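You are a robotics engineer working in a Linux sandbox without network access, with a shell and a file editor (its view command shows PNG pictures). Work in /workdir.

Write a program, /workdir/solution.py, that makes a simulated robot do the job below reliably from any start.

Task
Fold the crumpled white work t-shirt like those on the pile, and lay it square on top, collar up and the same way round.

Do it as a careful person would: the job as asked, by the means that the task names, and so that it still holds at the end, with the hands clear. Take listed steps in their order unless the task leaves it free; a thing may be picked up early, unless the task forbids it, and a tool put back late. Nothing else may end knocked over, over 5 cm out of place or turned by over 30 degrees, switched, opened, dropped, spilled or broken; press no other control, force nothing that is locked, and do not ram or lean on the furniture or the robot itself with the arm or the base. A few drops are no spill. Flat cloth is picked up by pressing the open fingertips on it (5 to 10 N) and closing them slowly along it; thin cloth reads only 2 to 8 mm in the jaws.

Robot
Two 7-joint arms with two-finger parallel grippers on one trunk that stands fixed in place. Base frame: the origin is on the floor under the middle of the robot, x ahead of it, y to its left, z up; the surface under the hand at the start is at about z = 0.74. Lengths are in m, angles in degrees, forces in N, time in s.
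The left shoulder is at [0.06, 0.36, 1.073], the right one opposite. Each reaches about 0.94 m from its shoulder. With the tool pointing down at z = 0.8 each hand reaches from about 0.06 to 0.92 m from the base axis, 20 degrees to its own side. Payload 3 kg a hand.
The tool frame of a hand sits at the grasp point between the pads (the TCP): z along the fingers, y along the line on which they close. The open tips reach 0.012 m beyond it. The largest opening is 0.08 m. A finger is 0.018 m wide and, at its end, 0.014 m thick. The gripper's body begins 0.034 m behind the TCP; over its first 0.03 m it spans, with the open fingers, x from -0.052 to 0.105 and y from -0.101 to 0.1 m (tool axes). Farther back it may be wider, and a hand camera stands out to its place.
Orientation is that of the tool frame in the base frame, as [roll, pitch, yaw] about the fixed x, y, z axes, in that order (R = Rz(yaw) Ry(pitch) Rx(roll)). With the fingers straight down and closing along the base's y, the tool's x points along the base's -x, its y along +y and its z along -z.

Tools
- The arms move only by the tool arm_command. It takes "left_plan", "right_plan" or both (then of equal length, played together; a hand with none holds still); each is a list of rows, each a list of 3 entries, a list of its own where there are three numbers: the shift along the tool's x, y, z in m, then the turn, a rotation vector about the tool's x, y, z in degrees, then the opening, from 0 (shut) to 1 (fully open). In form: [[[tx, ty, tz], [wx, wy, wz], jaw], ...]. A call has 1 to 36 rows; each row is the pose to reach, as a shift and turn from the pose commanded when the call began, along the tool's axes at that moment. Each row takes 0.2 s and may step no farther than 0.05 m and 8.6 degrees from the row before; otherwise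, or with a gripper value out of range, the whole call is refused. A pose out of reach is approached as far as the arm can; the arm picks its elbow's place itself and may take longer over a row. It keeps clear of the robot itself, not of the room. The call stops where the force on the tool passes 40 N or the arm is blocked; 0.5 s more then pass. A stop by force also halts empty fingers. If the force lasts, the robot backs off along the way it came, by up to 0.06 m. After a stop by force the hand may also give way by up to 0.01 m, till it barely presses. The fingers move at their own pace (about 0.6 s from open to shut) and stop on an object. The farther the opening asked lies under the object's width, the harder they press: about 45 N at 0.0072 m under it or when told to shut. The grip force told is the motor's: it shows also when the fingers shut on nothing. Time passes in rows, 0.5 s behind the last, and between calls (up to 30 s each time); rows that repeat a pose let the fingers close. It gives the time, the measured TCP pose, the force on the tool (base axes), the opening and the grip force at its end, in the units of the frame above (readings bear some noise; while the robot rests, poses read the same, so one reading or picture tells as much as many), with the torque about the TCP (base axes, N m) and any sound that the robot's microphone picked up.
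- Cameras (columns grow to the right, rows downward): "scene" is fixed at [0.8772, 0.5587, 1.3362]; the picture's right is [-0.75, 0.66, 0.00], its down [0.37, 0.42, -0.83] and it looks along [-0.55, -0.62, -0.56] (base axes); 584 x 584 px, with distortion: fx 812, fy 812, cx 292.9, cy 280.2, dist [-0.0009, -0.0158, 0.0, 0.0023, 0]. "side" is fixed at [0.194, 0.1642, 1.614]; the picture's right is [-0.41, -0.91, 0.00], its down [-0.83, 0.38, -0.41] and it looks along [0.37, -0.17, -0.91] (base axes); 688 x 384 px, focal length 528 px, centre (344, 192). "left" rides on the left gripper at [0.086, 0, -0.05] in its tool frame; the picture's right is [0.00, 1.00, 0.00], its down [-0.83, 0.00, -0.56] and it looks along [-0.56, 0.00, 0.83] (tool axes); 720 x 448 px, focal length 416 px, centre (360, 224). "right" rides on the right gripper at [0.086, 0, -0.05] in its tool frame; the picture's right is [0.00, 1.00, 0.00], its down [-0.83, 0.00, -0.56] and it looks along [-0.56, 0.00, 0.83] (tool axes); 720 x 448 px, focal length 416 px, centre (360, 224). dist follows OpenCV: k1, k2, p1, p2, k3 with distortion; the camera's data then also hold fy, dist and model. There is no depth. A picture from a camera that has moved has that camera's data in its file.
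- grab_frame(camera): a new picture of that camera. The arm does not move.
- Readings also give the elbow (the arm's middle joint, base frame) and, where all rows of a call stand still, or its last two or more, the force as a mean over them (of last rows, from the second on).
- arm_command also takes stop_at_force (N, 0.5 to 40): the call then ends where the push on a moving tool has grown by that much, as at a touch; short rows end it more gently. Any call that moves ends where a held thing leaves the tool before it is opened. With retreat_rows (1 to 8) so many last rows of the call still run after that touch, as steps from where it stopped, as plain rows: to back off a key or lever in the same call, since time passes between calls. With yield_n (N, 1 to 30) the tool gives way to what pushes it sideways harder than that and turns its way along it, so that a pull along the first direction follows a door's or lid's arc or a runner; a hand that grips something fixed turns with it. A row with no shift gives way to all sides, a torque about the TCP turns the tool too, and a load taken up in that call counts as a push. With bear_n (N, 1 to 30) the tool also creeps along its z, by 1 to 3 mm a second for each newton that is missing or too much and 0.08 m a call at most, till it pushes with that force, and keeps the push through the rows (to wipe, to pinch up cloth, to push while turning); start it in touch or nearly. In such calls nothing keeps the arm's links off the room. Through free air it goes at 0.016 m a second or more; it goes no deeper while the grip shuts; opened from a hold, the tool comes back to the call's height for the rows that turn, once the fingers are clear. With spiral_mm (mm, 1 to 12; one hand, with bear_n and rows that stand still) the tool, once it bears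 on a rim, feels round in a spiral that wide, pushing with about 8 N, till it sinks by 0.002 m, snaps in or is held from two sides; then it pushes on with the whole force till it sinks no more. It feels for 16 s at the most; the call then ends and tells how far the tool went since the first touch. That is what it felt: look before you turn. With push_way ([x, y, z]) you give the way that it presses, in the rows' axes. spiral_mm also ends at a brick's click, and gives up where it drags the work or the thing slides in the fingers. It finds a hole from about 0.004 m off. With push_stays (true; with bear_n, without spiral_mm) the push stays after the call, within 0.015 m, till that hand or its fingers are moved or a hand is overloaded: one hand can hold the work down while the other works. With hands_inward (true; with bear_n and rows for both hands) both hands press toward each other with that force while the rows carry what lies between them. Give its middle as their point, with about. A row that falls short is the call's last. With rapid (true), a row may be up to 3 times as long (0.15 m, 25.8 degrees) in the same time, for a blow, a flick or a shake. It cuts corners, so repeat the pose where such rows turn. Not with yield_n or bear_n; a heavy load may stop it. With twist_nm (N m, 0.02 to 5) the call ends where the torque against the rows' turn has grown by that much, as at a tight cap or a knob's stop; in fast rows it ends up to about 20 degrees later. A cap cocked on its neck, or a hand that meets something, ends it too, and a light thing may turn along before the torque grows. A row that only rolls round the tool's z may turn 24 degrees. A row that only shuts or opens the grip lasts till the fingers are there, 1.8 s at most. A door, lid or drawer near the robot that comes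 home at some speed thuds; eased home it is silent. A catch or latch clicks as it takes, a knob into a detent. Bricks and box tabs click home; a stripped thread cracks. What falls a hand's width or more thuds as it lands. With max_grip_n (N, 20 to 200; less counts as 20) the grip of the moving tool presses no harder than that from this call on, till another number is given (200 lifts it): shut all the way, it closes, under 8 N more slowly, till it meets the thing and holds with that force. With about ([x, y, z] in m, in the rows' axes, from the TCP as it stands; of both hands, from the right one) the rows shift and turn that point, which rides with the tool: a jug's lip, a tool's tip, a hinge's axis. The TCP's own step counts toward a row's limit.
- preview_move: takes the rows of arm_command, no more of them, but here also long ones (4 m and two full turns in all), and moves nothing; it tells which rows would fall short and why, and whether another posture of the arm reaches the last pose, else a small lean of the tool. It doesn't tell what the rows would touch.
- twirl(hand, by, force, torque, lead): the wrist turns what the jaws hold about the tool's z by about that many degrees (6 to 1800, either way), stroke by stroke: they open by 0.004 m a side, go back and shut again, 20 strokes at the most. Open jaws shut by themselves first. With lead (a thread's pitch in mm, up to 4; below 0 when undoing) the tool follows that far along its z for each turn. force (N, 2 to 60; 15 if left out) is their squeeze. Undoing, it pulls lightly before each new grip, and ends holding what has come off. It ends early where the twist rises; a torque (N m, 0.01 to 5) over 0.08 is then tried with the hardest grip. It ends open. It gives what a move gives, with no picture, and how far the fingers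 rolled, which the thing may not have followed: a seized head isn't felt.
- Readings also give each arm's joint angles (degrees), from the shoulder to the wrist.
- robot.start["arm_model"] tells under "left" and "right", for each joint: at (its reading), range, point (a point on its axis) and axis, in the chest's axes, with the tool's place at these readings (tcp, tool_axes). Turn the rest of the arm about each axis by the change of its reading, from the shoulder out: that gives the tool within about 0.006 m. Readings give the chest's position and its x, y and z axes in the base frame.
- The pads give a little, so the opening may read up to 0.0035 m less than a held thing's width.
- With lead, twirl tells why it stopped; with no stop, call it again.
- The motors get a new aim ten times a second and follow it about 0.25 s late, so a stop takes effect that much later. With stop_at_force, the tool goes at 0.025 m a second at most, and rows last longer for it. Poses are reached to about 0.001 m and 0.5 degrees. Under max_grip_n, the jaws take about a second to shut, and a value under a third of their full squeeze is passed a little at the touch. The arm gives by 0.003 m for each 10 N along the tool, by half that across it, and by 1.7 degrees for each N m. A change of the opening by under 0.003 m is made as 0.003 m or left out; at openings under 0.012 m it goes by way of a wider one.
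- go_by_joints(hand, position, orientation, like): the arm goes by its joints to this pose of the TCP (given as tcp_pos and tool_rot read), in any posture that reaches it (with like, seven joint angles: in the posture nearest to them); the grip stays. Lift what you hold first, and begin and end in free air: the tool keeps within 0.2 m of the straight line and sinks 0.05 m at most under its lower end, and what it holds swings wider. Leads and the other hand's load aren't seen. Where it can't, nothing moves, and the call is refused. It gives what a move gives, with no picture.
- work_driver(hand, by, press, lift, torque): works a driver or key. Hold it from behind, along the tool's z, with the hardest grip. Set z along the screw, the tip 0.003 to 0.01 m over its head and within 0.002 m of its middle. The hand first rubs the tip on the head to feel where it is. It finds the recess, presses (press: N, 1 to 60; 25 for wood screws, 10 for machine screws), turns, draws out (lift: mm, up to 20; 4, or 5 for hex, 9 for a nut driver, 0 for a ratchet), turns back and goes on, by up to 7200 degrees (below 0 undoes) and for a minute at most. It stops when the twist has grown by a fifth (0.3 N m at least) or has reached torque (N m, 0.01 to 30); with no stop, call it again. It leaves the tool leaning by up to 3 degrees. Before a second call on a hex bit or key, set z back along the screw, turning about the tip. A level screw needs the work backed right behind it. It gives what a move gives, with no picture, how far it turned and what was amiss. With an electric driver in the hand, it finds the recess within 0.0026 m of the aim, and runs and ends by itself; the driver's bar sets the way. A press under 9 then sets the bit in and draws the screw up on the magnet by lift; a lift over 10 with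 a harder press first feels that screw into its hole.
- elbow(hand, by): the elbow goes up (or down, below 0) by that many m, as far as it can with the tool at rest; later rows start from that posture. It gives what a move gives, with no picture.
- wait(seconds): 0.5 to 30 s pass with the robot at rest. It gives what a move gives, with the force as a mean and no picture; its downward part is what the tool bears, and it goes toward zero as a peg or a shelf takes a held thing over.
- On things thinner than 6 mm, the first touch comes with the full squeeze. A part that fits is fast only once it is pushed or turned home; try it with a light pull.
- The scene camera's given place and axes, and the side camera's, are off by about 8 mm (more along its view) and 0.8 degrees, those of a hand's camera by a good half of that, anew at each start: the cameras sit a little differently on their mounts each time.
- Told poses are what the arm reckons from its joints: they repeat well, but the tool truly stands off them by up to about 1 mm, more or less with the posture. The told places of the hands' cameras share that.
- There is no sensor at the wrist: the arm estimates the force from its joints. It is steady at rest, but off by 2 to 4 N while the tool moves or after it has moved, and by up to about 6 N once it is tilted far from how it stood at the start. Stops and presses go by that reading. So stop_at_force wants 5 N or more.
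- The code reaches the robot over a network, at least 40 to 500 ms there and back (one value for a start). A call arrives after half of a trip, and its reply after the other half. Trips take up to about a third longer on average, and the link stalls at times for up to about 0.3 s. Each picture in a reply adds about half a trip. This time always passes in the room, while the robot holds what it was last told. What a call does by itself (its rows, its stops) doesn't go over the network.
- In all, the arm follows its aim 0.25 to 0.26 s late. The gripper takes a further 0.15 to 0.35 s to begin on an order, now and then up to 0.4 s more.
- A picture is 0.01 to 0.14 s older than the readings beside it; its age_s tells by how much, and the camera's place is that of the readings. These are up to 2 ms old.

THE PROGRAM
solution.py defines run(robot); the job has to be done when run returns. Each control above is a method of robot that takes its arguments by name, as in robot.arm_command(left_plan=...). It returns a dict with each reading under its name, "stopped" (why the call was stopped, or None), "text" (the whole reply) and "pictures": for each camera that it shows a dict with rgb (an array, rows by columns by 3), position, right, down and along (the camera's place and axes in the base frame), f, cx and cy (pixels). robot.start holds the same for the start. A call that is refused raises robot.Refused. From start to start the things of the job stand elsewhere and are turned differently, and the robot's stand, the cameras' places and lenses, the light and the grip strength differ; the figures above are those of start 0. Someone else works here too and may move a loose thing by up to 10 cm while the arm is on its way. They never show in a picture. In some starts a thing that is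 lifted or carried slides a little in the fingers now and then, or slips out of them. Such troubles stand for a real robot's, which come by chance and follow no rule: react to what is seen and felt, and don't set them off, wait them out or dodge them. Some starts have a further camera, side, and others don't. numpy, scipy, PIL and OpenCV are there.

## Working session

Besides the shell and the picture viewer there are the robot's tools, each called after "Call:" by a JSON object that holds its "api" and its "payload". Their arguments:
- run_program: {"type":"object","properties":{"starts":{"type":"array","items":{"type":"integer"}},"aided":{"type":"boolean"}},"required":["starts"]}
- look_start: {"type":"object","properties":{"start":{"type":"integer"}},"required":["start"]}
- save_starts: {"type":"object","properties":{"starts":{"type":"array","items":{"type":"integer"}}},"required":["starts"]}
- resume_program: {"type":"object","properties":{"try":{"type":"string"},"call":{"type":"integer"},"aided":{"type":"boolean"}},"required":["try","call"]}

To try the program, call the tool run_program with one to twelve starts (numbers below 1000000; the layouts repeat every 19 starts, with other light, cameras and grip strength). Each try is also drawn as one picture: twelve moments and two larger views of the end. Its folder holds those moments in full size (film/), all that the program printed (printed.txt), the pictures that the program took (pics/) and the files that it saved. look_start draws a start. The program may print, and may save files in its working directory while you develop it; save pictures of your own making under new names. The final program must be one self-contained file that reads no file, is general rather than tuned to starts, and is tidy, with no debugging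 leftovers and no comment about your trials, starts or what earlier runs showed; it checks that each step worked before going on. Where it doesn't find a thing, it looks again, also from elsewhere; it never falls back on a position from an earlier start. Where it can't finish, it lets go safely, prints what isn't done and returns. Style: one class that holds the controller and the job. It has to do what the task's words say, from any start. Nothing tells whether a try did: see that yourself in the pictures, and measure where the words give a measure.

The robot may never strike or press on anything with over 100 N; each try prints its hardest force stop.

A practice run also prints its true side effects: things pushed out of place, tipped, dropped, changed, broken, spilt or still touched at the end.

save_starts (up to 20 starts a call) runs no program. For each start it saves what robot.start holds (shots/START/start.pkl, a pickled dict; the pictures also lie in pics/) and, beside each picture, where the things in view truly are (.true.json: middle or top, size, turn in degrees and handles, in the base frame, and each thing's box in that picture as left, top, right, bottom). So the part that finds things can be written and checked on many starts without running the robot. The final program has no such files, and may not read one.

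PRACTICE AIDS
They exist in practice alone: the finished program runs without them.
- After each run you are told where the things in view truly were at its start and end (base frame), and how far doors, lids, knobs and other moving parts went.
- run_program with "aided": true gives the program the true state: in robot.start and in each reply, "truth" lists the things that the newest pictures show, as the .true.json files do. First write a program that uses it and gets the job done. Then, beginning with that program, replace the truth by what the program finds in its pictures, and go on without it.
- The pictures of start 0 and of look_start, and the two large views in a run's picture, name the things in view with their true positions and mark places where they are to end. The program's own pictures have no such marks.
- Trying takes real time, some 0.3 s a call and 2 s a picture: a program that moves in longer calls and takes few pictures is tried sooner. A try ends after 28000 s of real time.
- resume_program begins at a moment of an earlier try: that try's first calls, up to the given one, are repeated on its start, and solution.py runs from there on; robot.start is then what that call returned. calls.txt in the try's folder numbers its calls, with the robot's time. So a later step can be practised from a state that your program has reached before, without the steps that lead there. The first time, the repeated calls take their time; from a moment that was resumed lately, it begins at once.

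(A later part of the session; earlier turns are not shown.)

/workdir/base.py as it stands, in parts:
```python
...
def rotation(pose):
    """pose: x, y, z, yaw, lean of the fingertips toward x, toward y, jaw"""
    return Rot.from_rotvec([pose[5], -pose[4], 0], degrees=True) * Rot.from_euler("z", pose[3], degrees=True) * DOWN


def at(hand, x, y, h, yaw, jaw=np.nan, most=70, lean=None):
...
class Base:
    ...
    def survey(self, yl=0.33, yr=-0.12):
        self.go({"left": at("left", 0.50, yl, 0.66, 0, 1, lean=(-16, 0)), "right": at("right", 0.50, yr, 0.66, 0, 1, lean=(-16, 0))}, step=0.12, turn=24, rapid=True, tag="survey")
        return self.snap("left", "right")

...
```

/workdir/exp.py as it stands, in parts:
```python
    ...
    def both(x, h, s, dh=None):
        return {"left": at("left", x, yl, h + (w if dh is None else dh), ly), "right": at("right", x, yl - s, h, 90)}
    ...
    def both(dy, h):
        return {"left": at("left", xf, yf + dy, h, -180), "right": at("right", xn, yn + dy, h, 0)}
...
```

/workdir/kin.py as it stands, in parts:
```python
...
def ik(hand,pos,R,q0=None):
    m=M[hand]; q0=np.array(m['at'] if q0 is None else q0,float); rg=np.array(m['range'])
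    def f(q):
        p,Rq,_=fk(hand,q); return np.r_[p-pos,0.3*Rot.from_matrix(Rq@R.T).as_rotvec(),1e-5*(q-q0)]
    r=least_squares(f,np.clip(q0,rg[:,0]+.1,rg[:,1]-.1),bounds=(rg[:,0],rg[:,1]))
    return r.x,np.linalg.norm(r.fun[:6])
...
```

```bash
cd /workdir; ls; ls runs; cat base.py; cat vis.py
```

```text
base.py
exp.py
kin.py
mock.py
pics
runs
shots
solution.py
start0
tools.py
v
vis.py
vo.py
002_start0
003_start3
003_start8
003_start9
import time
import numpy as np
import cv2
from scipy.spatial.transform import Rotation as Rot

HANDS = ("left", "right")
DOWN = Rot.from_matrix(np.diag([-1.0, 1.0, -1.0]))
TABLE = 0.74
SHOULDER = {"left": np.array([0.06, 0.36, 1.073]), "right": np.array([0.06, -0.36, 1.073])}


def rotation(pose):
    """pose: x, y, z, yaw, lean of the fingertips toward x, toward y, jaw"""
    return Rot.from_rotvec([pose[5], -pose[4], 0], degrees=True) * Rot.from_euler("z", pose[3], degrees=True) * DOWN


def at(hand, x, y, h, yaw, jaw=np.nan, most=70, lean=None):
    pose = np.array([x, y, TABLE + h, yaw, 0, 0, jaw], float)
    if lean is not None:
        pose[4:6] = lean
        return pose
    out = (pose[:3] - SHOULDER[hand])[:2]
    out /= np.linalg.norm(out)
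    for tilt in range(0, most + 1):
        pose[4:6] = out * tilt
        z = rotation(pose).apply([0, 0, 1])
        d = pose[:3] - 0.207 * z - SHOULDER[hand]
        along = d @ z
        if np.hypot(along, np.sqrt(d @ d - along ** 2) - 0.088) < 0.70:
            break
    return pose


def jaw_to(j):
    return np.array([np.nan] * 6 + [j])


class Base:
    def __init__(self, robot):
        self.robot = robot
        self.state = robot.start
        self.aim = {}
        self.t0 = time.time()
        for h in HANDS:
            j = min(1.0, self.state[h + "_grip_width"] / 0.08)
            self.aim[h] = np.array([0, 0, 0, 90.0 if h == "right" else -90.0, 0, 0, j if j > 0.17 else 0.0])
            self.sync(h, True)

    def sync(self, h, force=False):
        a = self.aim[h]
        a[:3] = self.state[h + "_tcp_pos"]
        rot = Rot.from_euler("xyz", self.state[h + "_tool_rot"], degrees=True)
        if force or np.degrees((rot.inv() * rotation(a)).magnitude()) > 1.5:
            z = rot.apply([0, 0, 1])
            a[4:6] = z[:2] / max(np.hypot(*z[:2]), 1e-9) * np.degrees(np.arccos(np.clip(-z[2], -1, 1)))
            rest = (rotation(a).inv() * rot).as_rotvec(degrees=True)
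            a[3] -= rest[2]

    def log(self, tag):
        s = self.state
        print(f"[{s['time']:.1f} real {time.time()-self.t0:.0f}] {tag} {s['stopped'] or ''}",
              *[f"| {h[0]} {s[h+'_tcp_pos']} F={s[h+'_wrist_force']} w={s[h+'_grip_width']} g={s[h+'_grasp_force']}" for h in HANDS], flush=True)

    def go(self, *legs, step=0.04, turn=8.0, tag="", **opt):
        hands = [h for h in HANDS if any(h in leg for leg in legs)]
        now = {h: self.aim[h].copy() for h in hands}
        rows = {h: [] for h in hands}
        for leg in legs:
            to = {h: np.where(np.isnan(leg.get(h, now[h])), now[h], leg.get(h, now[h])) for h in hands}
            n = leg.get("n", 1)
            for h in hands:
                d = to[h] - now[h]
                n = max(n, int(np.ceil(np.linalg.norm(d[:3]) / leg.get("step", step) - 1e-6)),
                        int(np.ceil((abs(d[3]) + np.linalg.norm(d[4:6])) / turn - 1e-6)))
            for h in hands:
                rows[h] += [now[h] + (to[h] - now[h]) * k / n for k in range(1, n + 1)]
            now = to
        for i in range(0, len(rows[hands[0]]), 36):
            plans = {}
            for h in hands:
                inv = rotation(self.aim[h]).inv()
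                plans[h + "_plan"] = [[inv.apply(r[:3] - self.aim[h][:3]).tolist(), (inv * rotation(r)).as_rotvec(degrees=True).tolist(), float(np.clip(r[6], 0, 1))]
                                      for r in rows[h][i:i + 36]]
            self.state = self.robot.arm_command(**plans, **opt)
            for h in hands:
                self.aim[h] = rows[h][i:i + 36][-1].copy()
                want = self.aim[h][:3].copy()
                self.sync(h)
                if np.linalg.norm(want - self.aim[h][:3]) > 0.008: print("   SHORT", h, want.round(3), self.aim[h].round(3))
            self.log(tag)
            if self.state["stopped"]:
                return False
        return True

    def snap(self, *cams):
        out = {}
        for c in cams:
            r = self.robot.grab_frame(camera=c)
            out[c] = r["pictures"][c]
            for t in r.get("truth", []):
                if "work" in t["name"]:
                    self.truth = t
                    if c == cams[0]: print("   truth", {k: v for k, v in t.items() if k not in ("box", "name")}, flush=True)
        return out

    def shifted(self, h, d):
        p = self.aim[h].copy(); p[:3] += d; p[6] = np.nan
        return p

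    def survey(self, yl=0.33, yr=-0.12):
        self.go({"left": at("left", 0.50, yl, 0.66, 0, 1, lean=(-16, 0)), "right": at("right", 0.50, yr, 0.66, 0, 1, lean=(-16, 0))}, step=0.12, turn=24, rapid=True, tag="survey")
        return self.snap("left", "right")

    def pinch(self, pts, jaw=0.55, force=7, h=0.018):
        """pts: hand -> (x, y, yaw)"""
        self.go({k: at(k, x, y, 0.10, yaw, jaw, 25) for k, (x, y, yaw) in pts.items()}, step=0.12, turn=24, rapid=True, tag="over")
        self.go({k: at(k, x, y, h, yaw, jaw, 25) for k, (x, y, yaw) in pts.items()}, step=0.03, tag="down")
        if any(self.aim[k][2] > TABLE + h + 0.02 for k in pts): return False
        legs = [{**{k: jaw_to(jaw) for k in pts}, "n": 5}]
        legs += [{k: jaw_to(j) for k in pts} for j in (jaw * 0.67, jaw * 0.36, 0)] + [{"n": 1}]
        self.go(*legs, bear_n=force, tag="pinch")
        if any(self.state[k + "_grasp_force"] < 15 for k in pts):
            self.go({k: jaw_to(0) for k in pts}, tag="shut")
        return True

    def release(self, hands=HANDS, jaw=0.4, away=None):
        self.go({k: jaw_to(jaw) for k in hands},
                {k: self.shifted(k, np.array([0, 0, 0.08]) + (0 if away is None else np.array(away[k]))) for k in hands}, step=0.03, tag="release")

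CELL = 0.002
GRID_X = np.arange(0.1, 1.2, CELL)
GRID_Y = np.arange(-1.0, 1.0, CELL)


def to_pixels(pic, points):
    d = points - pic["position"]
    z = np.maximum(d @ pic["along"], 1e-3)
    return pic["cx"] + pic["f"] * (d @ pic["right"]) / z, pic["cy"] + pic["f"] * (d @ pic["down"]) / z


def greenness(pic):
    rgb = cv2.GaussianBlur(pic["rgb"].astype(np.float32), (0, 0), 1.0)
    g = (rgb[..., 1] - 0.75 * rgb[..., 0] - 0.25 * rgb[..., 2]) / (rgb.mean(-1) + 8)
    cut = 0.075
    for _ in range(4):
        part = g[:330:4, ::4]
        lo, hi = part[part < cut], part[part >= cut]
        if min(lo.size, hi.size) > 300:
            cut = np.clip((np.median(lo) + np.median(hi)) / 2, 0.03, 0.12)
    return g - cut


def table_map(pics, h=0.005):
    X, Y = np.meshgrid(GRID_X, GRID_Y, indexing="ij")
    P = np.stack([X, Y, np.full_like(X, TABLE + h)], -1)
    green = np.zeros(X.shape, bool); seen = green.copy()
    for pic in pics:
        u, v = (a.astype(np.float32) for a in to_pixels(pic, P))
        H, W = pic["rgb"].shape[:2]
        ok = (u > 2) & (u < W - 3) & (v > 2) & (v < H - 3) & ((v < 328) | ((u > 275) & (u < 470)))
        green |= ok & (cv2.remap(greenness(pic), u, v, cv2.INTER_LINEAR) > 0)
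        seen |= ok
    return green, seen


def blobs(pics, h=0.005):
    green, seen = table_map(pics, h)
    green = cv2.morphologyEx(green.astype(np.uint8), cv2.MORPH_OPEN, np.ones((3, 3), np.uint8)) > 0
    rows = np.flatnonzero(green.sum(1) > 40); cols = np.flatnonzero(green.sum(0) > 40)
    box = np.zeros_like(green); box[rows[0] + 2:rows[-1] - 2, cols[0] + 2:cols[-1] - 2] = True
    m = cv2.morphologyEx((box & seen & ~green).astype(np.uint8), cv2.MORPH_OPEN, np.ones((3, 3), np.uint8))
    n, lab, st, cen = cv2.connectedComponentsWithStats(m, connectivity=4)
    out = []
    for k in range(1, n):
        if st[k, 4] * CELL ** 2 > 0.02:
            i, j = np.nonzero(lab == k)
            out.append(np.c_[GRID_X[i], GRID_Y[j]])
    return sorted(out, key=lambda p: -p[:, 1].mean()), (GRID_X[rows[0]], GRID_X[rows[-1]], GRID_Y[cols[0]], GRID_Y[cols[-1]])
```

```bash
cd /workdir; cat exp.py; cat mock.py; cat vo.py; cat tools.py; cat kin.py
```

```text
REF = np.array([[0.347, 0.364], [0.322, -0.059], [0.681, -0.191], [0.73, 0.374]])
def frame(b):
    t = [t for t in b.robot.start["truth"] if "work" in t["name"]][0]
    c = np.array(t["own_corners"])[:, :2]
    A = REF - REF.mean(0); B = c - c.mean(0)
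    a = np.arctan2((A[:, 0] * B[:, 1] - A[:, 1] * B[:, 0]).sum(), (A * B).sum())
    R = np.array([[np.cos(a), -np.sin(a)], [np.sin(a), np.cos(a)]])
    return lambda x, y, yaw: (*(R @ (np.array([x, y]) - REF.mean(0)) + c.mean(0)), yaw + np.degrees(a))

def up(b, dz, hands=HANDS):
    return {k: b.shifted(k, [0, 0, dz]) for k in hands}

def look(b):
    p = b.survey()
    bl, table = blobs(p.values())
    return bl[0]

def xs(P, y):
    s = P[np.abs(P[:, 1] - y) < 0.004, 0]
    return s.min(), s.max()

def spread_out(b, pile, sy, sx, hem):
    T = frame(b)
    xe = pile[0] - 0.21
    X1 = min(xe + 0.52, 0.81)
    yl = min(0.545, pile[1] + 1.17 - 0.07)
    if hem == "corner":
        b.pinch({"left": T(0.345, -0.046, 0), "right": T(sx, sy, 180)})
        ly, w = -90, 0.095
    else:
        b.pinch({"left": T(0.332, 0.018, -90), "right": T(sx, sy, 180)})
        ly, w = -180, 0.02
    span = 0.53
    def both(x, h, s, dh=None):
        return {"left": at("left", x, yl, h + (w if dh is None else dh), ly), "right": at("right", x, yl - s, h, 90)}
    top = 0.55
    b.go(up(b, 0.1), both(0.5, top, span), tag="lift")
    b.go(both(0.5, top, 0.63), step=0.02, tag="spread", stop_at_force=5)
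    span = b.aim["left"][1] - b.aim["right"][1] - 0.012
    print("span", span)
    b.go(both(0.5, top, span), both(0.45, top, span), both(0.55, top, span), both(0.55, top, span), both(0.42, top, span), both(0.42, top, span), both(0.45, top, span), step=0.14, turn=20, rapid=True, tag="shake")
    b.snap("side")
    b.go(both(X1 - 0.54, top, span), tag="back")
    if hem == "corner":
        end = both(X1 + 0.005, 0.022, span); end["left"] = at("left", X1 - 0.085, yl, 0.022, ly)
        b.go(both(X1 - 0.07, 0.10, span), both(X1, 0.03, span, 0.07), end, step=0.035, tag="lay")
    else:
        b.go(both(X1 - 0.01, 0.06, span), both(X1 + 0.005, 0.022, span, 0), step=0.035, tag="lay")
    b.release()

def near_fold(b, pile):
    xe = pile[0] - 0.21
    P = look(b)
    c = np.array(b.truth["own_corners"]); neck = b.truth["neck"]
    hem = min(c[:2], key=lambda p: p[0]); slv = min(c[2:], key=lambda p: p[0])
    for y in np.arange(neck[1] + 0.05, hem[1], 0.1): print("   y %.3f" % y, np.round(xs(P, y), 3))
    hy = hem[1] - 0.025
    Xs = xs(P, neck[1] + 0.10)[1] - 0.286; Xh = xs(P, hy)[1] - 0.276
    hx = xs(P, hy)[0] + 0.008
    sx = max(slv[0] + 0.012, xe + 0.015)
    sy = P[np.abs(P[:, 0] - sx) < 0.004, 1].min() + 0.025
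    print("fold", Xs, Xh, hx, sx, sy)
    b.pinch({"left": (hx, hy, -90), "right": (sx, sy, 115)})
    rl = Xh - hx; rr = Xs - sx
    legs = [{"left": at("left", Xh - rl * np.cos(a), hy, 0.022 + 0.7 * rl * np.sin(a), -90),
             "right": at("right", Xs - rr * np.cos(a), sy, 0.026 + 0.7 * rr * np.sin(a), 115 - 50 * a / np.pi)} for a in np.linspace(0, np.pi, 7)[1:]]
    b.go(*legs, step=0.035, tag="fold")
    b.release()

def cross_fold(b):
    P = look(b)
    y0, y1 = P[:, 1].min(), P[:, 1].max()
    for y in np.arange(y0 + 0.05, y1, 0.1): print("   y %.3f" % y, np.round(xs(P, y), 3))
    xn, xf = xs(P, y0 + 0.08)
    xn += 0.028; xf -= 0.028
    yn, yf = (P[np.abs(P[:, 0] - x) < 0.004, 1].min() + 0.008 for x in (xn, xf))
    print("cross", y0, y1, xn, xf, yn, yf)
    if not b.pinch({"left": (xf, yf, -180), "right": (xn, yn, 0)}, h=0.022): return False
    def both(dy, h):
        return {"left": at("left", xf, yf + dy, h, -180), "right": at("right", xn, yn + dy, h, 0)}
    # the top panel is 0.335 long from the grips
    b.go(both(0.0, 0.06), both(0.0, 0.20), step=0.03, tag="raise")
    b.snap("side")
    b.go(both(0.07, 0.29), both(0.20, 0.29), both(0.43, 0.06), both(0.45, 0.03), step=0.035, tag="over")
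    b.release()
    return True

def transfer(b, pile):
    P = look(b)
    y0, y1 = P[:, 1].min(), P[:, 1].max()
    for y in np.arange(y0 + 0.03, y1, 0.06): print("   y %.3f" % y, np.round(xs(P, y), 3))
    print("packet", y0, y1, y1 - y0)
    xm = np.mean(xs(P, y0 + 0.04))
    ym = P[np.abs(P[:, 0] - xm) < 0.004, 1].min()
    b.pinch({"right": (xm, ym + 0.010, 0)}, jaw=0.7, h=0.025)
    b.snap("right")
    far, near = pile[0] + 0.186, pile[0] - 0.186
    b.go({"right": at("right", xm, ym + 0.03, 0.10, 0)}, {"right": at("right", xm, ym + 0.18, 0.46, 0)}, step=0.035, tag="lift")
    b.snap("side", "scene", "left")
    b.go({"right": at("right", far + 0.06, pile[1], 0.46, -90)}, {"n": 3}, step=0.035, tag="carry")
    b.snap("side", "scene", "left")
    b.go({"right": at("right", far + 0.04, pile[1], 0.42, -90)}, {"right": at("right", near + 0.04, pile[1], 0.10, -90)}, {"right": at("right", near + 0.015, pile[1], 0.066, -90)}, step=0.03, tag="lay")
    b.release(("right",), 0.6)
    b.survey(0.05, pile[1]); b.snap("side", "scene")

VARIANTS = {0.5774: (-0.015, 0.712, "corner"), 0.5956: (-0.03, 0.714, "corner"), 0.5449: (-0.045, 0.716, "corner"), 0.5087: (-0.02, 0.712, "line"),
            0.4928: (-0.035, 0.715, "line"), 0.4613: (-0.02, 0.70, "corner"), 0.437: (-0.005, 0.708, "corner"), 0.5036: (-0.022, 0.713, "corner")}

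def run(robot):
    b = Base(robot)
    b.survey(0.25, -0.3)
    pile = max([t for t in robot.grab_frame(camera="right")["truth"] if "folded" in t["name"]], key=lambda t: t["centre"][2])["centre"]
    spread_out(b, pile, *VARIANTS[robot.start["left_tcp_pos"][0]])
    near_fold(b, pile)
    if cross_fold(b):
        transfer(b, pile)
import pickle,json,glob,sys,numpy as np,importlib.util
from scipy.spatial.transform import Rotation as Rot
import kin
class Refused(Exception): pass
class Mock:
    Refused=Refused
    def __init__(s,n,check=True):
        s.start=pickle.load(open(f'/workdir/shots/{n}/start.pkl','rb'))
        s.start['truth']=json.load(open(f'/workdir/shots/{n}/pics/000_side.true.json'))['things']
        s.st=dict(s.start); s.check=check
        s.p={h:(np.array(s.st[h+'_tcp_pos']),Rot.from_euler('xyz',s.st[h+'_tool_rot'],degrees=True)) for h in('left','right')}
        s.q={h:np.array(s.st[h+'_joint angles']) for h in s.p}
    def arm_command(s,left_plan=None,right_plan=None,rapid=False,**k):
        s.st=dict(s.st)
        for h,pl in(('left',left_plan),('right',right_plan)):
            if pl is None: continue
            assert 1<=len(pl)<=36
            p0,r0=s.p[h]; lp=np.zeros(3); lr=Rot.identity()
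            for i,(t,w,j) in enumerate(pl):
                r=Rot.from_rotvec(np.radians(w)); m=3 if rapid else 1
                assert np.linalg.norm(np.array(t)-lp)<=0.05*m+1e-9 and np.degrees((lr.inv()*r).magnitude())<=8.6*m and 0<=j<=1,(h,i,t,w,j)
                lp=np.array(t); lr=r; P=p0+r0.apply(t); R=r0*r
                if s.check and (i%4==3 or i==len(pl)-1):
                    q,e=kin.ik(h,P,R.as_matrix(),s.q[h]); s.q[h]=q
                    if e>0.003: print('   !! short',h,i,P.round(3),round(e,3),q.round(0))
            s.p[h]=(P,R); s.st[h+'_tcp_pos']=P.round(4).tolist(); s.st[h+'_tool_rot']=R.as_euler('xyz',degrees=True).round(1).tolist(); s.st[h+'_grip_width']=max(0.004,j*0.08)
        s.st['time']+=0.2*len(left_plan or right_plan)+0.6
        return s.st
    def grab_frame(s,camera): return s.start
if __name__=='__main__':
    spec=importlib.util.spec_from_file_location('sol','/workdir/solution.py'); m=importlib.util.module_from_spec(spec); spec.loader.exec_module(m)
    for n in sys.argv[1:]: print('START',n); m.run(Mock(int(n)))
import sys,glob,os
from tools import *
# usage: vo.py cols res run:id run:rid ...   (id "a+b" joins a left and a right picture)
cols=int(sys.argv[1]); res=float(sys.argv[2]); ims=[]
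X0,X1,Y0,Y1=[float(v) for v in os.environ.get('BOX','0.22,0.98,-0.62,0.58').split(',')]
Z=float(os.environ.get('Z',0.747))
for arg in sys.argv[3:]:
    if ':' in arg: rn,a=arg.split(':')
    else: a=arg
    run=glob.glob(f'runs/{rn.replace("_","_start")}')[0]
    raw=a.startswith('r'); a=a.lstrip('r')
    ps=[load(sorted(glob.glob(f'{run}/pics/{int(k):03d}_*.png'))[0]) for k in a.split('+')]
    if raw:
        im=ps[0]['rgb'][...,::-1].copy(); k=(Y1-Y0)/res/im.shape[1]; k=min(k,(X1-X0)/res/im.shape[0]); im=cv2.resize(im,None,fx=k,fy=k,interpolation=cv2.INTER_AREA)
    else:
        o=[ortho(p,Z,X0,X1,Y0,Y1,res,False) for p in ps]; im=o[0]
        if len(o)>1:
            c=int((Y1-(ps[0]['position'][1]+ps[1]['position'][1])/2)/res); im[:,c:]=o[1][:,c:]
        drawgrid(im,X0,X1,Y0,Y1,res)
    cv2.putText(im,f'{rn}:{a}',(30,35),0,0.6,(0,0,255),2); ims.append(im)
cv2.imwrite('v/o.jpg',tile(ims,cols),[1,88])
import numpy as np, cv2, json, pickle
def project(p,P):
    d=P-np.asarray(p['position']); z=d@np.asarray(p['along']); 
    x=d@np.asarray(p['right'])/z; y=d@np.asarray(p['down'])/z
    if 'dist' in p and p['dist'] is not None:
        k1,k2,p1,p2,k3=p['dist']; r2=x*x+y*y; r2=np.minimum(r2,1.0); k=1+k1*r2+k2*r2**2+k3*r2**3
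        x,y=x*k+2*p1*x*y+p2*(r2+2*x*x), y*k+p1*(r2+2*y*y)+2*p2*x*y
    u=p['cx']+p['f']*x; v=p['cy']+p.get('fy',p['f'])*y
    u=np.where(z>0.01,u,-1e4)
    return u,v
def ortho(p,z=0.74,x0=0.1,x1=1.2,y0=-0.9,y1=0.9,res=0.002,grid=True):
    xs=np.arange(x1,x0,-res); ys=np.arange(y1,y0,-res)
    X,Y=np.meshgrid(xs,ys,indexing='ij'); P=np.stack([X,Y,np.full_like(X,z)],-1)
    u,v=project(p,P)
    im=cv2.remap(np.ascontiguousarray(p['rgb'][...,::-1]),u.astype(np.float32),v.astype(np.float32),cv2.INTER_LINEAR)
    if grid: drawgrid(im,x0,x1,y0,y1,res)
    return im
def drawgrid(im,x0,x1,y0,y1,res):
    ov=im.copy()
    for x in np.arange(np.ceil(x0*10)/10,x1,0.1):
        r=int(round((x1-x)/res)); cv2.line(ov,(0,r),(im.shape[1],r),(0,255,255),1); cv2.putText(im,f'{x:.1f}',(2,r-2),0,0.4,(0,255,255),1)
    for y in np.arange(np.ceil(y0*10)/10,y1,0.1):
        c=int(round((y1-y)/res)); cv2.line(ov,(c,0),(c,im.shape[0]),(0,255,255),1); cv2.putText(im,f'{y:.1f}',(c+2,12),0,0.4,(0,255,255),1)
    im[:]=cv2.addWeighted(im,0.75,ov,0.25,0)
def load(path):
    p=json.load(open(path[:-4]+'.json')); p['rgb']=cv2.imread(path)[...,::-1].copy(); return p
def tile(ims,cols):
    H=max(i.shape[0] for i in ims); W=max(i.shape[1] for i in ims); out=[]
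    for i in ims:
        c=np.zeros((H,W,3),np.uint8); c[:i.shape[0],:i.shape[1]]=i; out.append(c)
    while len(out)%cols: out.append(np.zeros_like(out[0]))
    return np.vstack([np.hstack(out[r:r+cols]) for r in range(0,len(out),cols)])
import numpy as np, pickle
from scipy.spatial.transform import Rotation as Rot
from scipy.optimize import least_squares
S=pickle.load(open('/workdir/shots/0/start.pkl','rb'))
M=S['arm_model']; CH=np.array([0,0,1.073])
def fk(hand,q):
    m=M[hand]; R=np.eye(3); t=np.zeros(3); pts=[]
    for i in range(7):
        a=np.array(m['axis'][i]); a/=np.linalg.norm(a); p=np.array(m['point'][i])
        pts.append(R@p+t+CH)
        Ri=Rot.from_rotvec(a*np.radians(q[i]-m['at'][i])).as_matrix()
        t=t+R@(p-Ri@p); R=R@Ri
    return R@np.array(m['tcp'])+t+CH, R@np.array(m['tool_axes']).T, pts
def ik(hand,pos,R,q0=None):
    m=M[hand]; q0=np.array(m['at'] if q0 is None else q0,float); rg=np.array(m['range'])
    def f(q):
        p,Rq,_=fk(hand,q); return np.r_[p-pos,0.3*Rot.from_matrix(Rq@R.T).as_rotvec(),1e-5*(q-q0)]
    r=least_squares(f,np.clip(q0,rg[:,0]+.1,rg[:,1]-.1),bounds=(rg[:,0],rg[:,1]))
    return r.x,np.linalg.norm(r.fun[:6])
DOWN=np.diag([-1.,1,-1])
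def ori(yaw=0,pitch=0,roll=0):
    # pitch>0: fingertips point along the hand's forward way
    return Rot.from_euler('ZYX',[yaw,-pitch,roll],degrees=True).as_matrix()@DOWN
if __name__=='__main__':
    for z in (0.75,0.85,1.0,1.15,1.3,1.4,1.5):
        row=[]
        for pitch in (-34,-15,0,15,30,45,60,90):
            lo,hi=0.3,1.1
            for _ in range(8):
                mid=(lo+hi)/2
                q,e=ik('left',np.array([0.06+mid,0.36,z]),ori(0,pitch))
                if e<0.001: lo=mid
                else: hi=mid
            row.append(f'{pitch}:{lo:.3f}')
        print(z,row)
```

```bash
cd /workdir; python3 - <<'E'
s=open('exp.py').read()
s=s.replace('b.survey(0.05, pile[1])','b.survey(0.14, max(pile[1],-0.5))')
s=s.replace('"right": at("right", xn, yn + dy, h, 0)}','"right": at("right", xn, yn + dy, h, 0, lean=(0, max(0, dy) * 50))}')
s=s.replace('0.5036: (-0.022, 0.713, "corner")','0.5036: (-0.022, 0.70, "corner")')
open('exp.py','w').write(s)
s=open('base.py').read()
s=s.replace('jaw, 25)','jaw, 29)')
open('base.py','w').write(s)
E
cat base.py vis.py exp.py > solution.py
python3 - <<'E'
import sys; sys.path.insert(0,'/workdir')
import kin,numpy as np
from base import *
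for x in (0.42,0.5,0.55):
  for y in (0.3,0.38,0.42):
    out=[]
    for lean in (0,10,22,30):
        p=at("right",x,y,0.03,0,lean=(0,lean))
        q,e=kin.ik('right',p[:3],rotation(p).as_matrix(),np.array([50,20,5,90,0,60,50.]))
        out.append(round(e,3))
    print(x,y,out,q.round(0))
E
```

```text
0.42 0.3 [np.float64(0.0), np.float64(0.0), np.float64(0.0), np.float64(0.0)] [43. 56. 21. 93.  8.  9. 44.]
0.42 0.38 [np.float64(0.018), np.float64(0.0), np.float64(0.0), np.float64(0.0)] [53. 67. 15. 69.  8. 20. 49.]
0.42 0.42 [np.float64(0.049), np.float64(0.025), np.float64(0.001), np.float64(0.0)] [58. 77. 12. 49.  7. 29. 53.]
0.5 0.3 [np.float64(0.0), np.float64(0.0), np.float64(0.0), np.float64(0.0)] [41. 62. 19. 78. 10. 18. 38.]
0.5 0.38 [np.float64(0.05), np.float64(0.028), np.float64(0.005), np.float64(0.0)] [51. 79. 14. 44.  8. 34. 45.]
0.5 0.42 [np.float64(0.08), np.float64(0.058), np.float64(0.035), np.float64(0.023)] [54. 89. 19. 27.  0. 39. 50.]
0.55 0.3 [np.float64(0.018), np.float64(0.0), np.float64(0.0), np.float64(0.0)] [40. 68. 18. 66. 11. 26. 35.]
0.55 0.38 [np.float64(0.073), np.float64(0.052), np.float64(0.03), np.float64(0.018)] [49. 89. 21. 27.  0. 41. 45.]
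0.55 0.42 [np.float64(0.102), np.float64(0.081), np.float64(0.06), np.float64(0.048)] [51. 89. 20. 27.  0. 39. 47.]
```

```bash
cd /workdir; python3 - <<'E'
s=open('exp.py').read()
s=s.replace('both(0.0, 0.06), both(0.0, 0.20)','both(0.0, 0.06), both(-0.04, 0.20)')
s=s.replace('both(0.07, 0.29), both(0.20, 0.29), both(0.43, 0.06), both(0.45, 0.03)','both(0.03, 0.29), both(0.16, 0.29), both(0.39, 0.06), both(0.41, 0.032)')
open('exp.py','w').write(s)
E
cat base.py vis.py exp.py > solution.py; python3 -m py_compile solution.py
```

```text
(no output)
```

Call:
{"api": "run_program", "payload": {"starts": [0,1,2,3,4,5,6,9], "aided": true}}

```text
start 0: the program crashed; ended at 3 s after 4 calls; force stops 0; side effects: none; picture: runs/004_start0/film.png
truly, at the start (base frame, m): white work t-shirt middle [0.578, 0.126, 0.752], its own corners (two of the hem, then the upper outer ends) [[0.347, 0.364, 0.742], [0.322, -0.059, 0.742], [0.681, -0.191, 0.757], [0.73, 0.374, 0.741]], the middle of its top edge [0.73, 0.104, 0.745], 55% lying open; folded white t-shirt middle [0.469, -0.394, 0.769], turned -89.0 degrees; folded white t-shirt middle [0.486, -0.389, 0.749], turned -91.0 degrees
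truly, at the end (base frame, m): white work t-shirt middle [0.578, 0.126, 0.752], its own corners (two of the hem, then the upper outer ends) [[0.347, 0.364, 0.742], [0.322, -0.059, 0.742], [0.681, -0.191, 0.757], [0.73, 0.374, 0.741]], the middle of its top edge [0.73, 0.104, 0.745], 55% lying open
[1.8 real 2] survey  | l [0.4993, 0.2502, 1.4014] F=[-0.3, -0.5, 1.6] w=0.08 g=0.1 | r [0.5002, -0.2993, 1.3999] F=[-0.1, 0.6, -2.3] w=0.08 g=0.1
   truth {'centre': [0.578, 0.126, 0.752], 'corners': [[0.322, -0.059, 0.742], [0.678, -0.199, 0.742], [0.743, 0.37, 0.749], [0.347, 0.364, 0.742]], 'top_z': 0.794, 'own_corners': [[0.347, 0.364, 0.742], [0.322, -0.059, 0.742], [0.681, -0.191, 0.757], [0.73, 0.374, 0.741]], 'lies_open': 0.55, 'neck': [0.73, 0.104, 0.745]}
Traceback (most recent call last):
  File "solution.py", line 291, in run
    pile = max([t for t in robot.grab_frame(camera="right")["truth"] if "folded" in t["name"]], key=lambda t: t["centre"][2])["centre"]
           ~~~^^^^^^^^^^^^^^^^^^^^^^^^^^^^^^^^^^^^^^^^^^^^^^^^^^^^^^^^^^^^^^^^^^^^^^^^^^^^^^^^^^^^^^^^^^^^^^^^^^^^^^^^^^^^^^^
ValueError: max() iterable argument is empty

start 1: the program crashed; ended at 2 s after 4 calls; force stops 0; side effects: none; picture: runs/004_start1/film.png
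truly, at the start (base frame, m): white work t-shirt middle [0.666, 0.024, 0.752], its own corners (two of the hem, then the upper outer ends) [[0.43, 0.258, 0.742], [0.412, -0.166, 0.742], [0.774, -0.291, 0.757], [0.813, 0.274, 0.741]], the middle of its top edge [0.819, 0.005, 0.745], 55% lying open; folded white t-shirt middle [0.569, -0.494, 0.769], turned -89.0 degrees; folded white t-shirt middle [0.586, -0.489, 0.749], turned -91.0 degrees
truly, at the end (base frame, m): white work t-shirt middle [0.666, 0.024, 0.752], its own corners (two of the hem, then the upper outer ends) [[0.43, 0.258, 0.742], [0.412, -0.166, 0.742], [0.774, -0.291, 0.757], [0.813, 0.274, 0.741]], the middle of its top edge [0.819, 0.005, 0.745], 55% lying open
[1.7 real 2] survey  | l [0.5003, 0.2506, 1.4002] F=[0.6, -0.1, 1.3] w=0.0799 g=0.0 | r [0.5005, -0.2999, 1.4] F=[0.0, 2.1, -1.6] w=0.0799 g=0.0
   truth {'centre': [0.666, 0.024, 0.752], 'corners': [[0.412, -0.166, 0.742], [0.771, -0.299, 0.742], [0.826, 0.271, 0.749], [0.43, 0.258, 0.742]], 'top_z': 0.795, 'own_corners': [[0.43, 0.258, 0.742], [0.412, -0.166, 0.742], [0.774, -0.291, 0.757], [0.813, 0.274, 0.741]], 'lies_open': 0.55, 'neck': [0.819, 0.005, 0.745]}
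Traceback (most recent call last):
  File "solution.py", line 291, in run
    pile = max([t for t in robot.grab_frame(camera="right")["truth"] if "folded" in t["name"]], key=lambda t: t["centre"][2])["centre"]
           ~~~^^^^^^^^^^^^^^^^^^^^^^^^^^^^^^^^^^^^^^^^^^^^^^^^^^^^^^^^^^^^^^^^^^^^^^^^^^^^^^^^^^^^^^^^^^^^^^^^^^^^^^^^^^^^^^^
ValueError: max() iterable argument is empty

start 2: the program crashed; ended at 3 s after 4 calls; force stops 0; side effects: none; picture: runs/004_start2/film.png
truly, at the start (base frame, m): white work t-shirt middle [0.604, 0.107, 0.752], its own corners (two of the hem, then the upper outer ends) [[0.34, 0.309, 0.742], [0.377, -0.114, 0.742], [0.75, -0.192, 0.757], [0.718, 0.373, 0.741]], the middle of its top edge [0.758, 0.107, 0.745], 55% lying open; folded white t-shirt middle [0.519, -0.444, 0.769], turned -89.0 degrees; folded white t-shirt middle [0.536, -0.439, 0.749], turned -91.0 degrees
truly, at the end (base frame, m): white work t-shirt middle [0.604, 0.107, 0.752], its own corners (two of the hem, then the upper outer ends) [[0.34, 0.309, 0.742], [0.377, -0.114, 0.742], [0.75, -0.192, 0.757], [0.718, 0.373, 0.741]], the middle of its top edge [0.758, 0.107, 0.745], 55% lying open
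[2.0 real 3] survey  | l [0.4995, 0.2502, 1.4006] F=[-0.9, -1.1, -1.1] w=0.08 g=0.1 | r [0.4996, -0.3005, 1.3996] F=[-0.5, -2.1, 3.3] w=0.08 g=0.1
   truth {'centre': [0.604, 0.107, 0.752], 'corners': [[0.34, 0.309, 0.742], [0.377, -0.114, 0.742], [0.749, -0.201, 0.742], [0.732, 0.371, 0.749]], 'top_z': 0.794, 'own_corners': [[0.34, 0.309, 0.742], [0.377, -0.114, 0.742], [0.75, -0.192, 0.757], [0.718, 0.373, 0.741]], 'lies_open': 0.55, 'neck': [0.758, 0.107, 0.745]}
Traceback (most recent call last):
  File "solution.py", line 291, in run
    pile = max([t for t in robot.grab_frame(camera="right")["truth"] if "folded" in t["name"]], key=lambda t: t["centre"][2])["centre"]
           ~~~^^^^^^^^^^^^^^^^^^^^^^^^^^^^^^^^^^^^^^^^^^^^^^^^^^^^^^^^^^^^^^^^^^^^^^^^^^^^^^^^^^^^^^^^^^^^^^^^^^^^^^^^^^^^^^^
ValueError: max() iterable argument is empty

start 3: the program crashed; ended at 2 s after 4 calls; force stops 0; side effects: none; picture: runs/004_start3/film.png
truly, at the start (base frame, m): white work t-shirt middle [0.567, -0.074, 0.752], its own corners (two of the hem, then the upper outer ends) [[0.334, 0.163, 0.742], [0.31, -0.261, 0.742], [0.669, -0.391, 0.757], [0.717, 0.173, 0.741]], the middle of its top edge [0.719, -0.096, 0.745], 55% lying open; folded white t-shirt middle [0.469, -0.594, 0.769], turned -89.0 degrees; folded white t-shirt middle [0.486, -0.589, 0.749], turned -91.0 degrees
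truly, at the end (base frame, m): white work t-shirt middle [0.567, -0.074, 0.752], its own corners (two of the hem, then the upper outer ends) [[0.334, 0.163, 0.742], [0.31, -0.261, 0.742], [0.669, -0.391, 0.757], [0.717, 0.173, 0.741]], the middle of its top edge [0.719, -0.096, 0.745], 55% lying open
[1.9 real 3] survey  | l [0.5005, 0.2497, 1.3995] F=[-0.7, 0.3, 0.0] w=0.0799 g=0.1 | r [0.5005, -0.3004, 1.3996] F=[-0.9, 0.1, 0.0] w=0.0799 g=0.0
   truth {'centre': [0.567, -0.074, 0.752], 'corners': [[0.31, -0.261, 0.742], [0.667, -0.399, 0.742], [0.731, 0.169, 0.749], [0.334, 0.163, 0.742]], 'top_z': 0.795, 'own_corners': [[0.334, 0.163, 0.742], [0.31, -0.261, 0.742], [0.669, -0.391, 0.757], [0.717, 0.173, 0.741]], 'lies_open': 0.55, 'neck': [0.719, -0.096, 0.745]}
Traceback (most recent call last):
  File "solution.py", line 291, in run
    pile = max([t for t in robot.grab_frame(camera="right")["truth"] if "folded" in t["name"]], key=lambda t: t["centre"][2])["centre"]
           ~~~^^^^^^^^^^^^^^^^^^^^^^^^^^^^^^^^^^^^^^^^^^^^^^^^^^^^^^^^^^^^^^^^^^^^^^^^^^^^^^^^^^^^^^^^^^^^^^^^^^^^^^^^^^^^^^^
ValueError: max() iterable argument is empty

start 4: the program crashed; ended at 3 s after 4 calls; force stops 0; side effects: none; picture: runs/004_start4/film.png
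truly, at the start (base frame, m): white work t-shirt middle [0.546, -0.019, 0.752], its own corners (two of the hem, then the upper outer ends) [[0.286, 0.188, 0.742], [0.315, -0.236, 0.742], [0.687, -0.32, 0.757], [0.664, 0.246, 0.741]], the middle of its top edge [0.699, -0.022, 0.745], 55% lying open; folded white t-shirt middle [0.469, -0.544, 0.769], turned -89.0 degrees; folded white t-shirt middle [0.486, -0.539, 0.749], turned -91.0 degrees
truly, at the end (base frame, m): white work t-shirt middle [0.546, -0.019, 0.752], its own corners (two of the hem, then the upper outer ends) [[0.286, 0.188, 0.742], [0.315, -0.236, 0.742], [0.687, -0.32, 0.757], [0.664, 0.246, 0.741]], the middle of its top edge [0.699, -0.022, 0.745], 55% lying open
[2.4 real 3] survey  | l [0.4993, 0.2498, 1.4006] F=[-0.5, 0.3, 0.4] w=0.0801 g=0.0 | r [0.4999, -0.2999, 1.3999] F=[-1.9, -0.5, 2.0] w=0.0801 g=0.0
   truth {'centre': [0.546, -0.019, 0.752], 'corners': [[0.286, 0.188, 0.742], [0.315, -0.236, 0.742], [0.686, -0.329, 0.742], [0.678, 0.243, 0.749]], 'top_z': 0.794, 'own_corners': [[0.286, 0.188, 0.742], [0.315, -0.236, 0.742], [0.687, -0.32, 0.757], [0.664, 0.246, 0.741]], 'lies_open': 0.55, 'neck': [0.699, -0.022, 0.745]}
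Traceback (most recent call last):
  File "solution.py", line 291, in run
    pile = max([t for t in robot.grab_frame(camera="right")["truth"] if "folded" in t["name"]], key=lambda t: t["centre"][2])["centre"]
           ~~~^^^^^^^^^^^^^^^^^^^^^^^^^^^^^^^^^^^^^^^^^^^^^^^^^^^^^^^^^^^^^^^^^^^^^^^^^^^^^^^^^^^^^^^^^^^^^^^^^^^^^^^^^^^^^^^
ValueError: max() iterable argument is empty

start 5: the program crashed; ended at 3 s after 4 calls; force stops 0; side effects: none; picture: runs/004_start5/film.png
truly, at the start (base frame, m): white work t-shirt middle [0.554, 0.088, 0.752], its own corners (two of the hem, then the upper outer ends) [[0.28, 0.275, 0.742], [0.34, -0.145, 0.742], [0.718, -0.202, 0.757], [0.653, 0.361, 0.741]], the middle of its top edge [0.707, 0.097, 0.745], 55% lying open; folded white t-shirt middle [0.469, -0.444, 0.769], turned -89.0 degrees; folded white t-shirt middle [0.486, -0.439, 0.749], turned -91.0 degrees
truly, at the end (base frame, m): white work t-shirt middle [0.554, 0.088, 0.752], its own corners (two of the hem, then the upper outer ends) [[0.28, 0.275, 0.742], [0.34, -0.145, 0.742], [0.718, -0.202, 0.757], [0.653, 0.361, 0.741]], the middle of its top edge [0.707, 0.097, 0.745], 55% lying open
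[1.9 real 2] survey  | l [0.4991, 0.2498, 1.4007] F=[-1.2, -0.1, 1.3] w=0.08 g=0.1 | r [0.4988, -0.3006, 1.4012] F=[-0.3, -2.3, 1.7] w=0.08 g=0.1
   truth {'centre': [0.554, 0.088, 0.752], 'corners': [[0.28, 0.275, 0.742], [0.34, -0.145, 0.742], [0.717, -0.21, 0.742], [0.667, 0.36, 0.749]], 'top_z': 0.794, 'own_corners': [[0.28, 0.275, 0.742], [0.34, -0.145, 0.742], [0.718, -0.202, 0.757], [0.653, 0.361, 0.741]], 'lies_open': 0.55, 'neck': [0.707, 0.097, 0.745]}
Traceback (most recent call last):
  File "solution.py", line 291, in run
    pile = max([t for t in robot.grab_frame(camera="right")["truth"] if "folded" in t["name"]], key=lambda t: t["centre"][2])["centre"]
           ~~~^^^^^^^^^^^^^^^^^^^^^^^^^^^^^^^^^^^^^^^^^^^^^^^^^^^^^^^^^^^^^^^^^^^^^^^^^^^^^^^^^^^^^^^^^^^^^^^^^^^^^^^^^^^^^^^
ValueError: max() iterable argument is empty

start 6: the program crashed; ended at 2 s after 4 calls; force stops 0; side effects: none; picture: runs/004_start6/film.png
truly, at the start (base frame, m): white work t-shirt middle [0.545, 0.146, 0.752], its own corners (two of the hem, then the upper outer ends) [[0.339, 0.406, 0.742], [0.271, -0.013, 0.742], [0.615, -0.18, 0.757], [0.721, 0.377, 0.741]], the middle of its top edge [0.694, 0.109, 0.745], 55% lying open; folded white t-shirt middle [0.419, -0.394, 0.769], turned -89.0 degrees; folded white t-shirt middle [0.436, -0.389, 0.749], turned -91.0 degrees
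truly, at the end (base frame, m): white work t-shirt middle [0.545, 0.146, 0.752], its own corners (two of the hem, then the upper outer ends) [[0.339, 0.406, 0.742], [0.271, -0.013, 0.742], [0.615, -0.18, 0.757], [0.721, 0.377, 0.741]], the middle of its top edge [0.694, 0.109, 0.745], 55% lying open
[1.9 real 2] survey  | l [0.5005, 0.2495, 1.3998] F=[-0.6, -0.5, 0.0] w=0.0799 g=0.0 | r [0.5, -0.3006, 1.4005] F=[2.0, 1.5, -1.5] w=0.0799 g=0.1
   truth {'centre': [0.545, 0.146, 0.752], 'corners': [[0.271, -0.013, 0.742], [0.612, -0.188, 0.742], [0.734, 0.372, 0.749], [0.339, 0.406, 0.742]], 'top_z': 0.794, 'own_corners': [[0.339, 0.406, 0.742], [0.271, -0.013, 0.742], [0.615, -0.18, 0.757], [0.721, 0.377, 0.741]], 'lies_open': 0.55, 'neck': [0.694, 0.109, 0.745]}
Traceback (most recent call last):
  File "solution.py", line 291, in run
    pile = max([t for t in robot.grab_frame(camera="right")["truth"] if "folded" in t["name"]], key=lambda t: t["centre"][2])["centre"]
           ~~~^^^^^^^^^^^^^^^^^^^^^^^^^^^^^^^^^^^^^^^^^^^^^^^^^^^^^^^^^^^^^^^^^^^^^^^^^^^^^^^^^^^^^^^^^^^^^^^^^^^^^^^^^^^^^^^
ValueError: max() iterable argument is empty

start 9: the program crashed; ended at 4 s after 4 calls; force stops 0; side effects: none; picture: runs/004_start9/film.png
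truly, at the start (base frame, m): white work t-shirt middle [0.695, 0.155, 0.752], its own corners (two of the hem, then the upper outer ends) [[0.432, 0.358, 0.742], [0.467, -0.065, 0.742], [0.841, -0.145, 0.757], [0.81, 0.421, 0.741]], the middle of its top edge [0.849, 0.154, 0.745], 55% lying open; folded white t-shirt middle [0.569, -0.394, 0.769], turned -89.0 degrees; folded white t-shirt middle [0.586, -0.389, 0.749], turned -91.0 degrees
truly, at the end (base frame, m): white work t-shirt middle [0.695, 0.155, 0.752], its own corners (two of the hem, then the upper outer ends) [[0.432, 0.358, 0.742], [0.467, -0.065, 0.742], [0.841, -0.145, 0.757], [0.81, 0.421, 0.741]], the middle of its top edge [0.849, 0.154, 0.745], 55% lying open
[2.5 real 3] survey  | l [0.4995, 0.2501, 1.4002] F=[-1.1, -1.2, -0.4] w=0.08 g=0.0 | r [0.499, -0.2997, 1.4015] F=[1.4, -0.6, -3.5] w=0.08 g=0.0
   truth {'centre': [0.695, 0.155, 0.752], 'corners': [[0.432, 0.358, 0.742], [0.467, -0.065, 0.742], [0.84, -0.153, 0.742], [0.824, 0.419, 0.749]], 'top_z': 0.794, 'own_corners': [[0.432, 0.358, 0.742], [0.467, -0.065, 0.742], [0.841, -0.145, 0.757], [0.81, 0.421, 0.741]], 'lies_open': 0.55, 'neck': [0.849, 0.154, 0.745]}
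Traceback (most recent call last):
  File "solution.py", line 291, in run
    pile = max([t for t in robot.grab_frame(camera="right")["truth"] if "folded" in t["name"]], key=lambda t: t["centre"][2])["centre"]
           ~~~^^^^^^^^^^^^^^^^^^^^^^^^^^^^^^^^^^^^^^^^^^^^^^^^^^^^^^^^^^^^^^^^^^^^^^^^^^^^^^^^^^^^^^^^^^^^^^^^^^^^^^^^^^^^^^^
ValueError: max() iterable argument is empty
```

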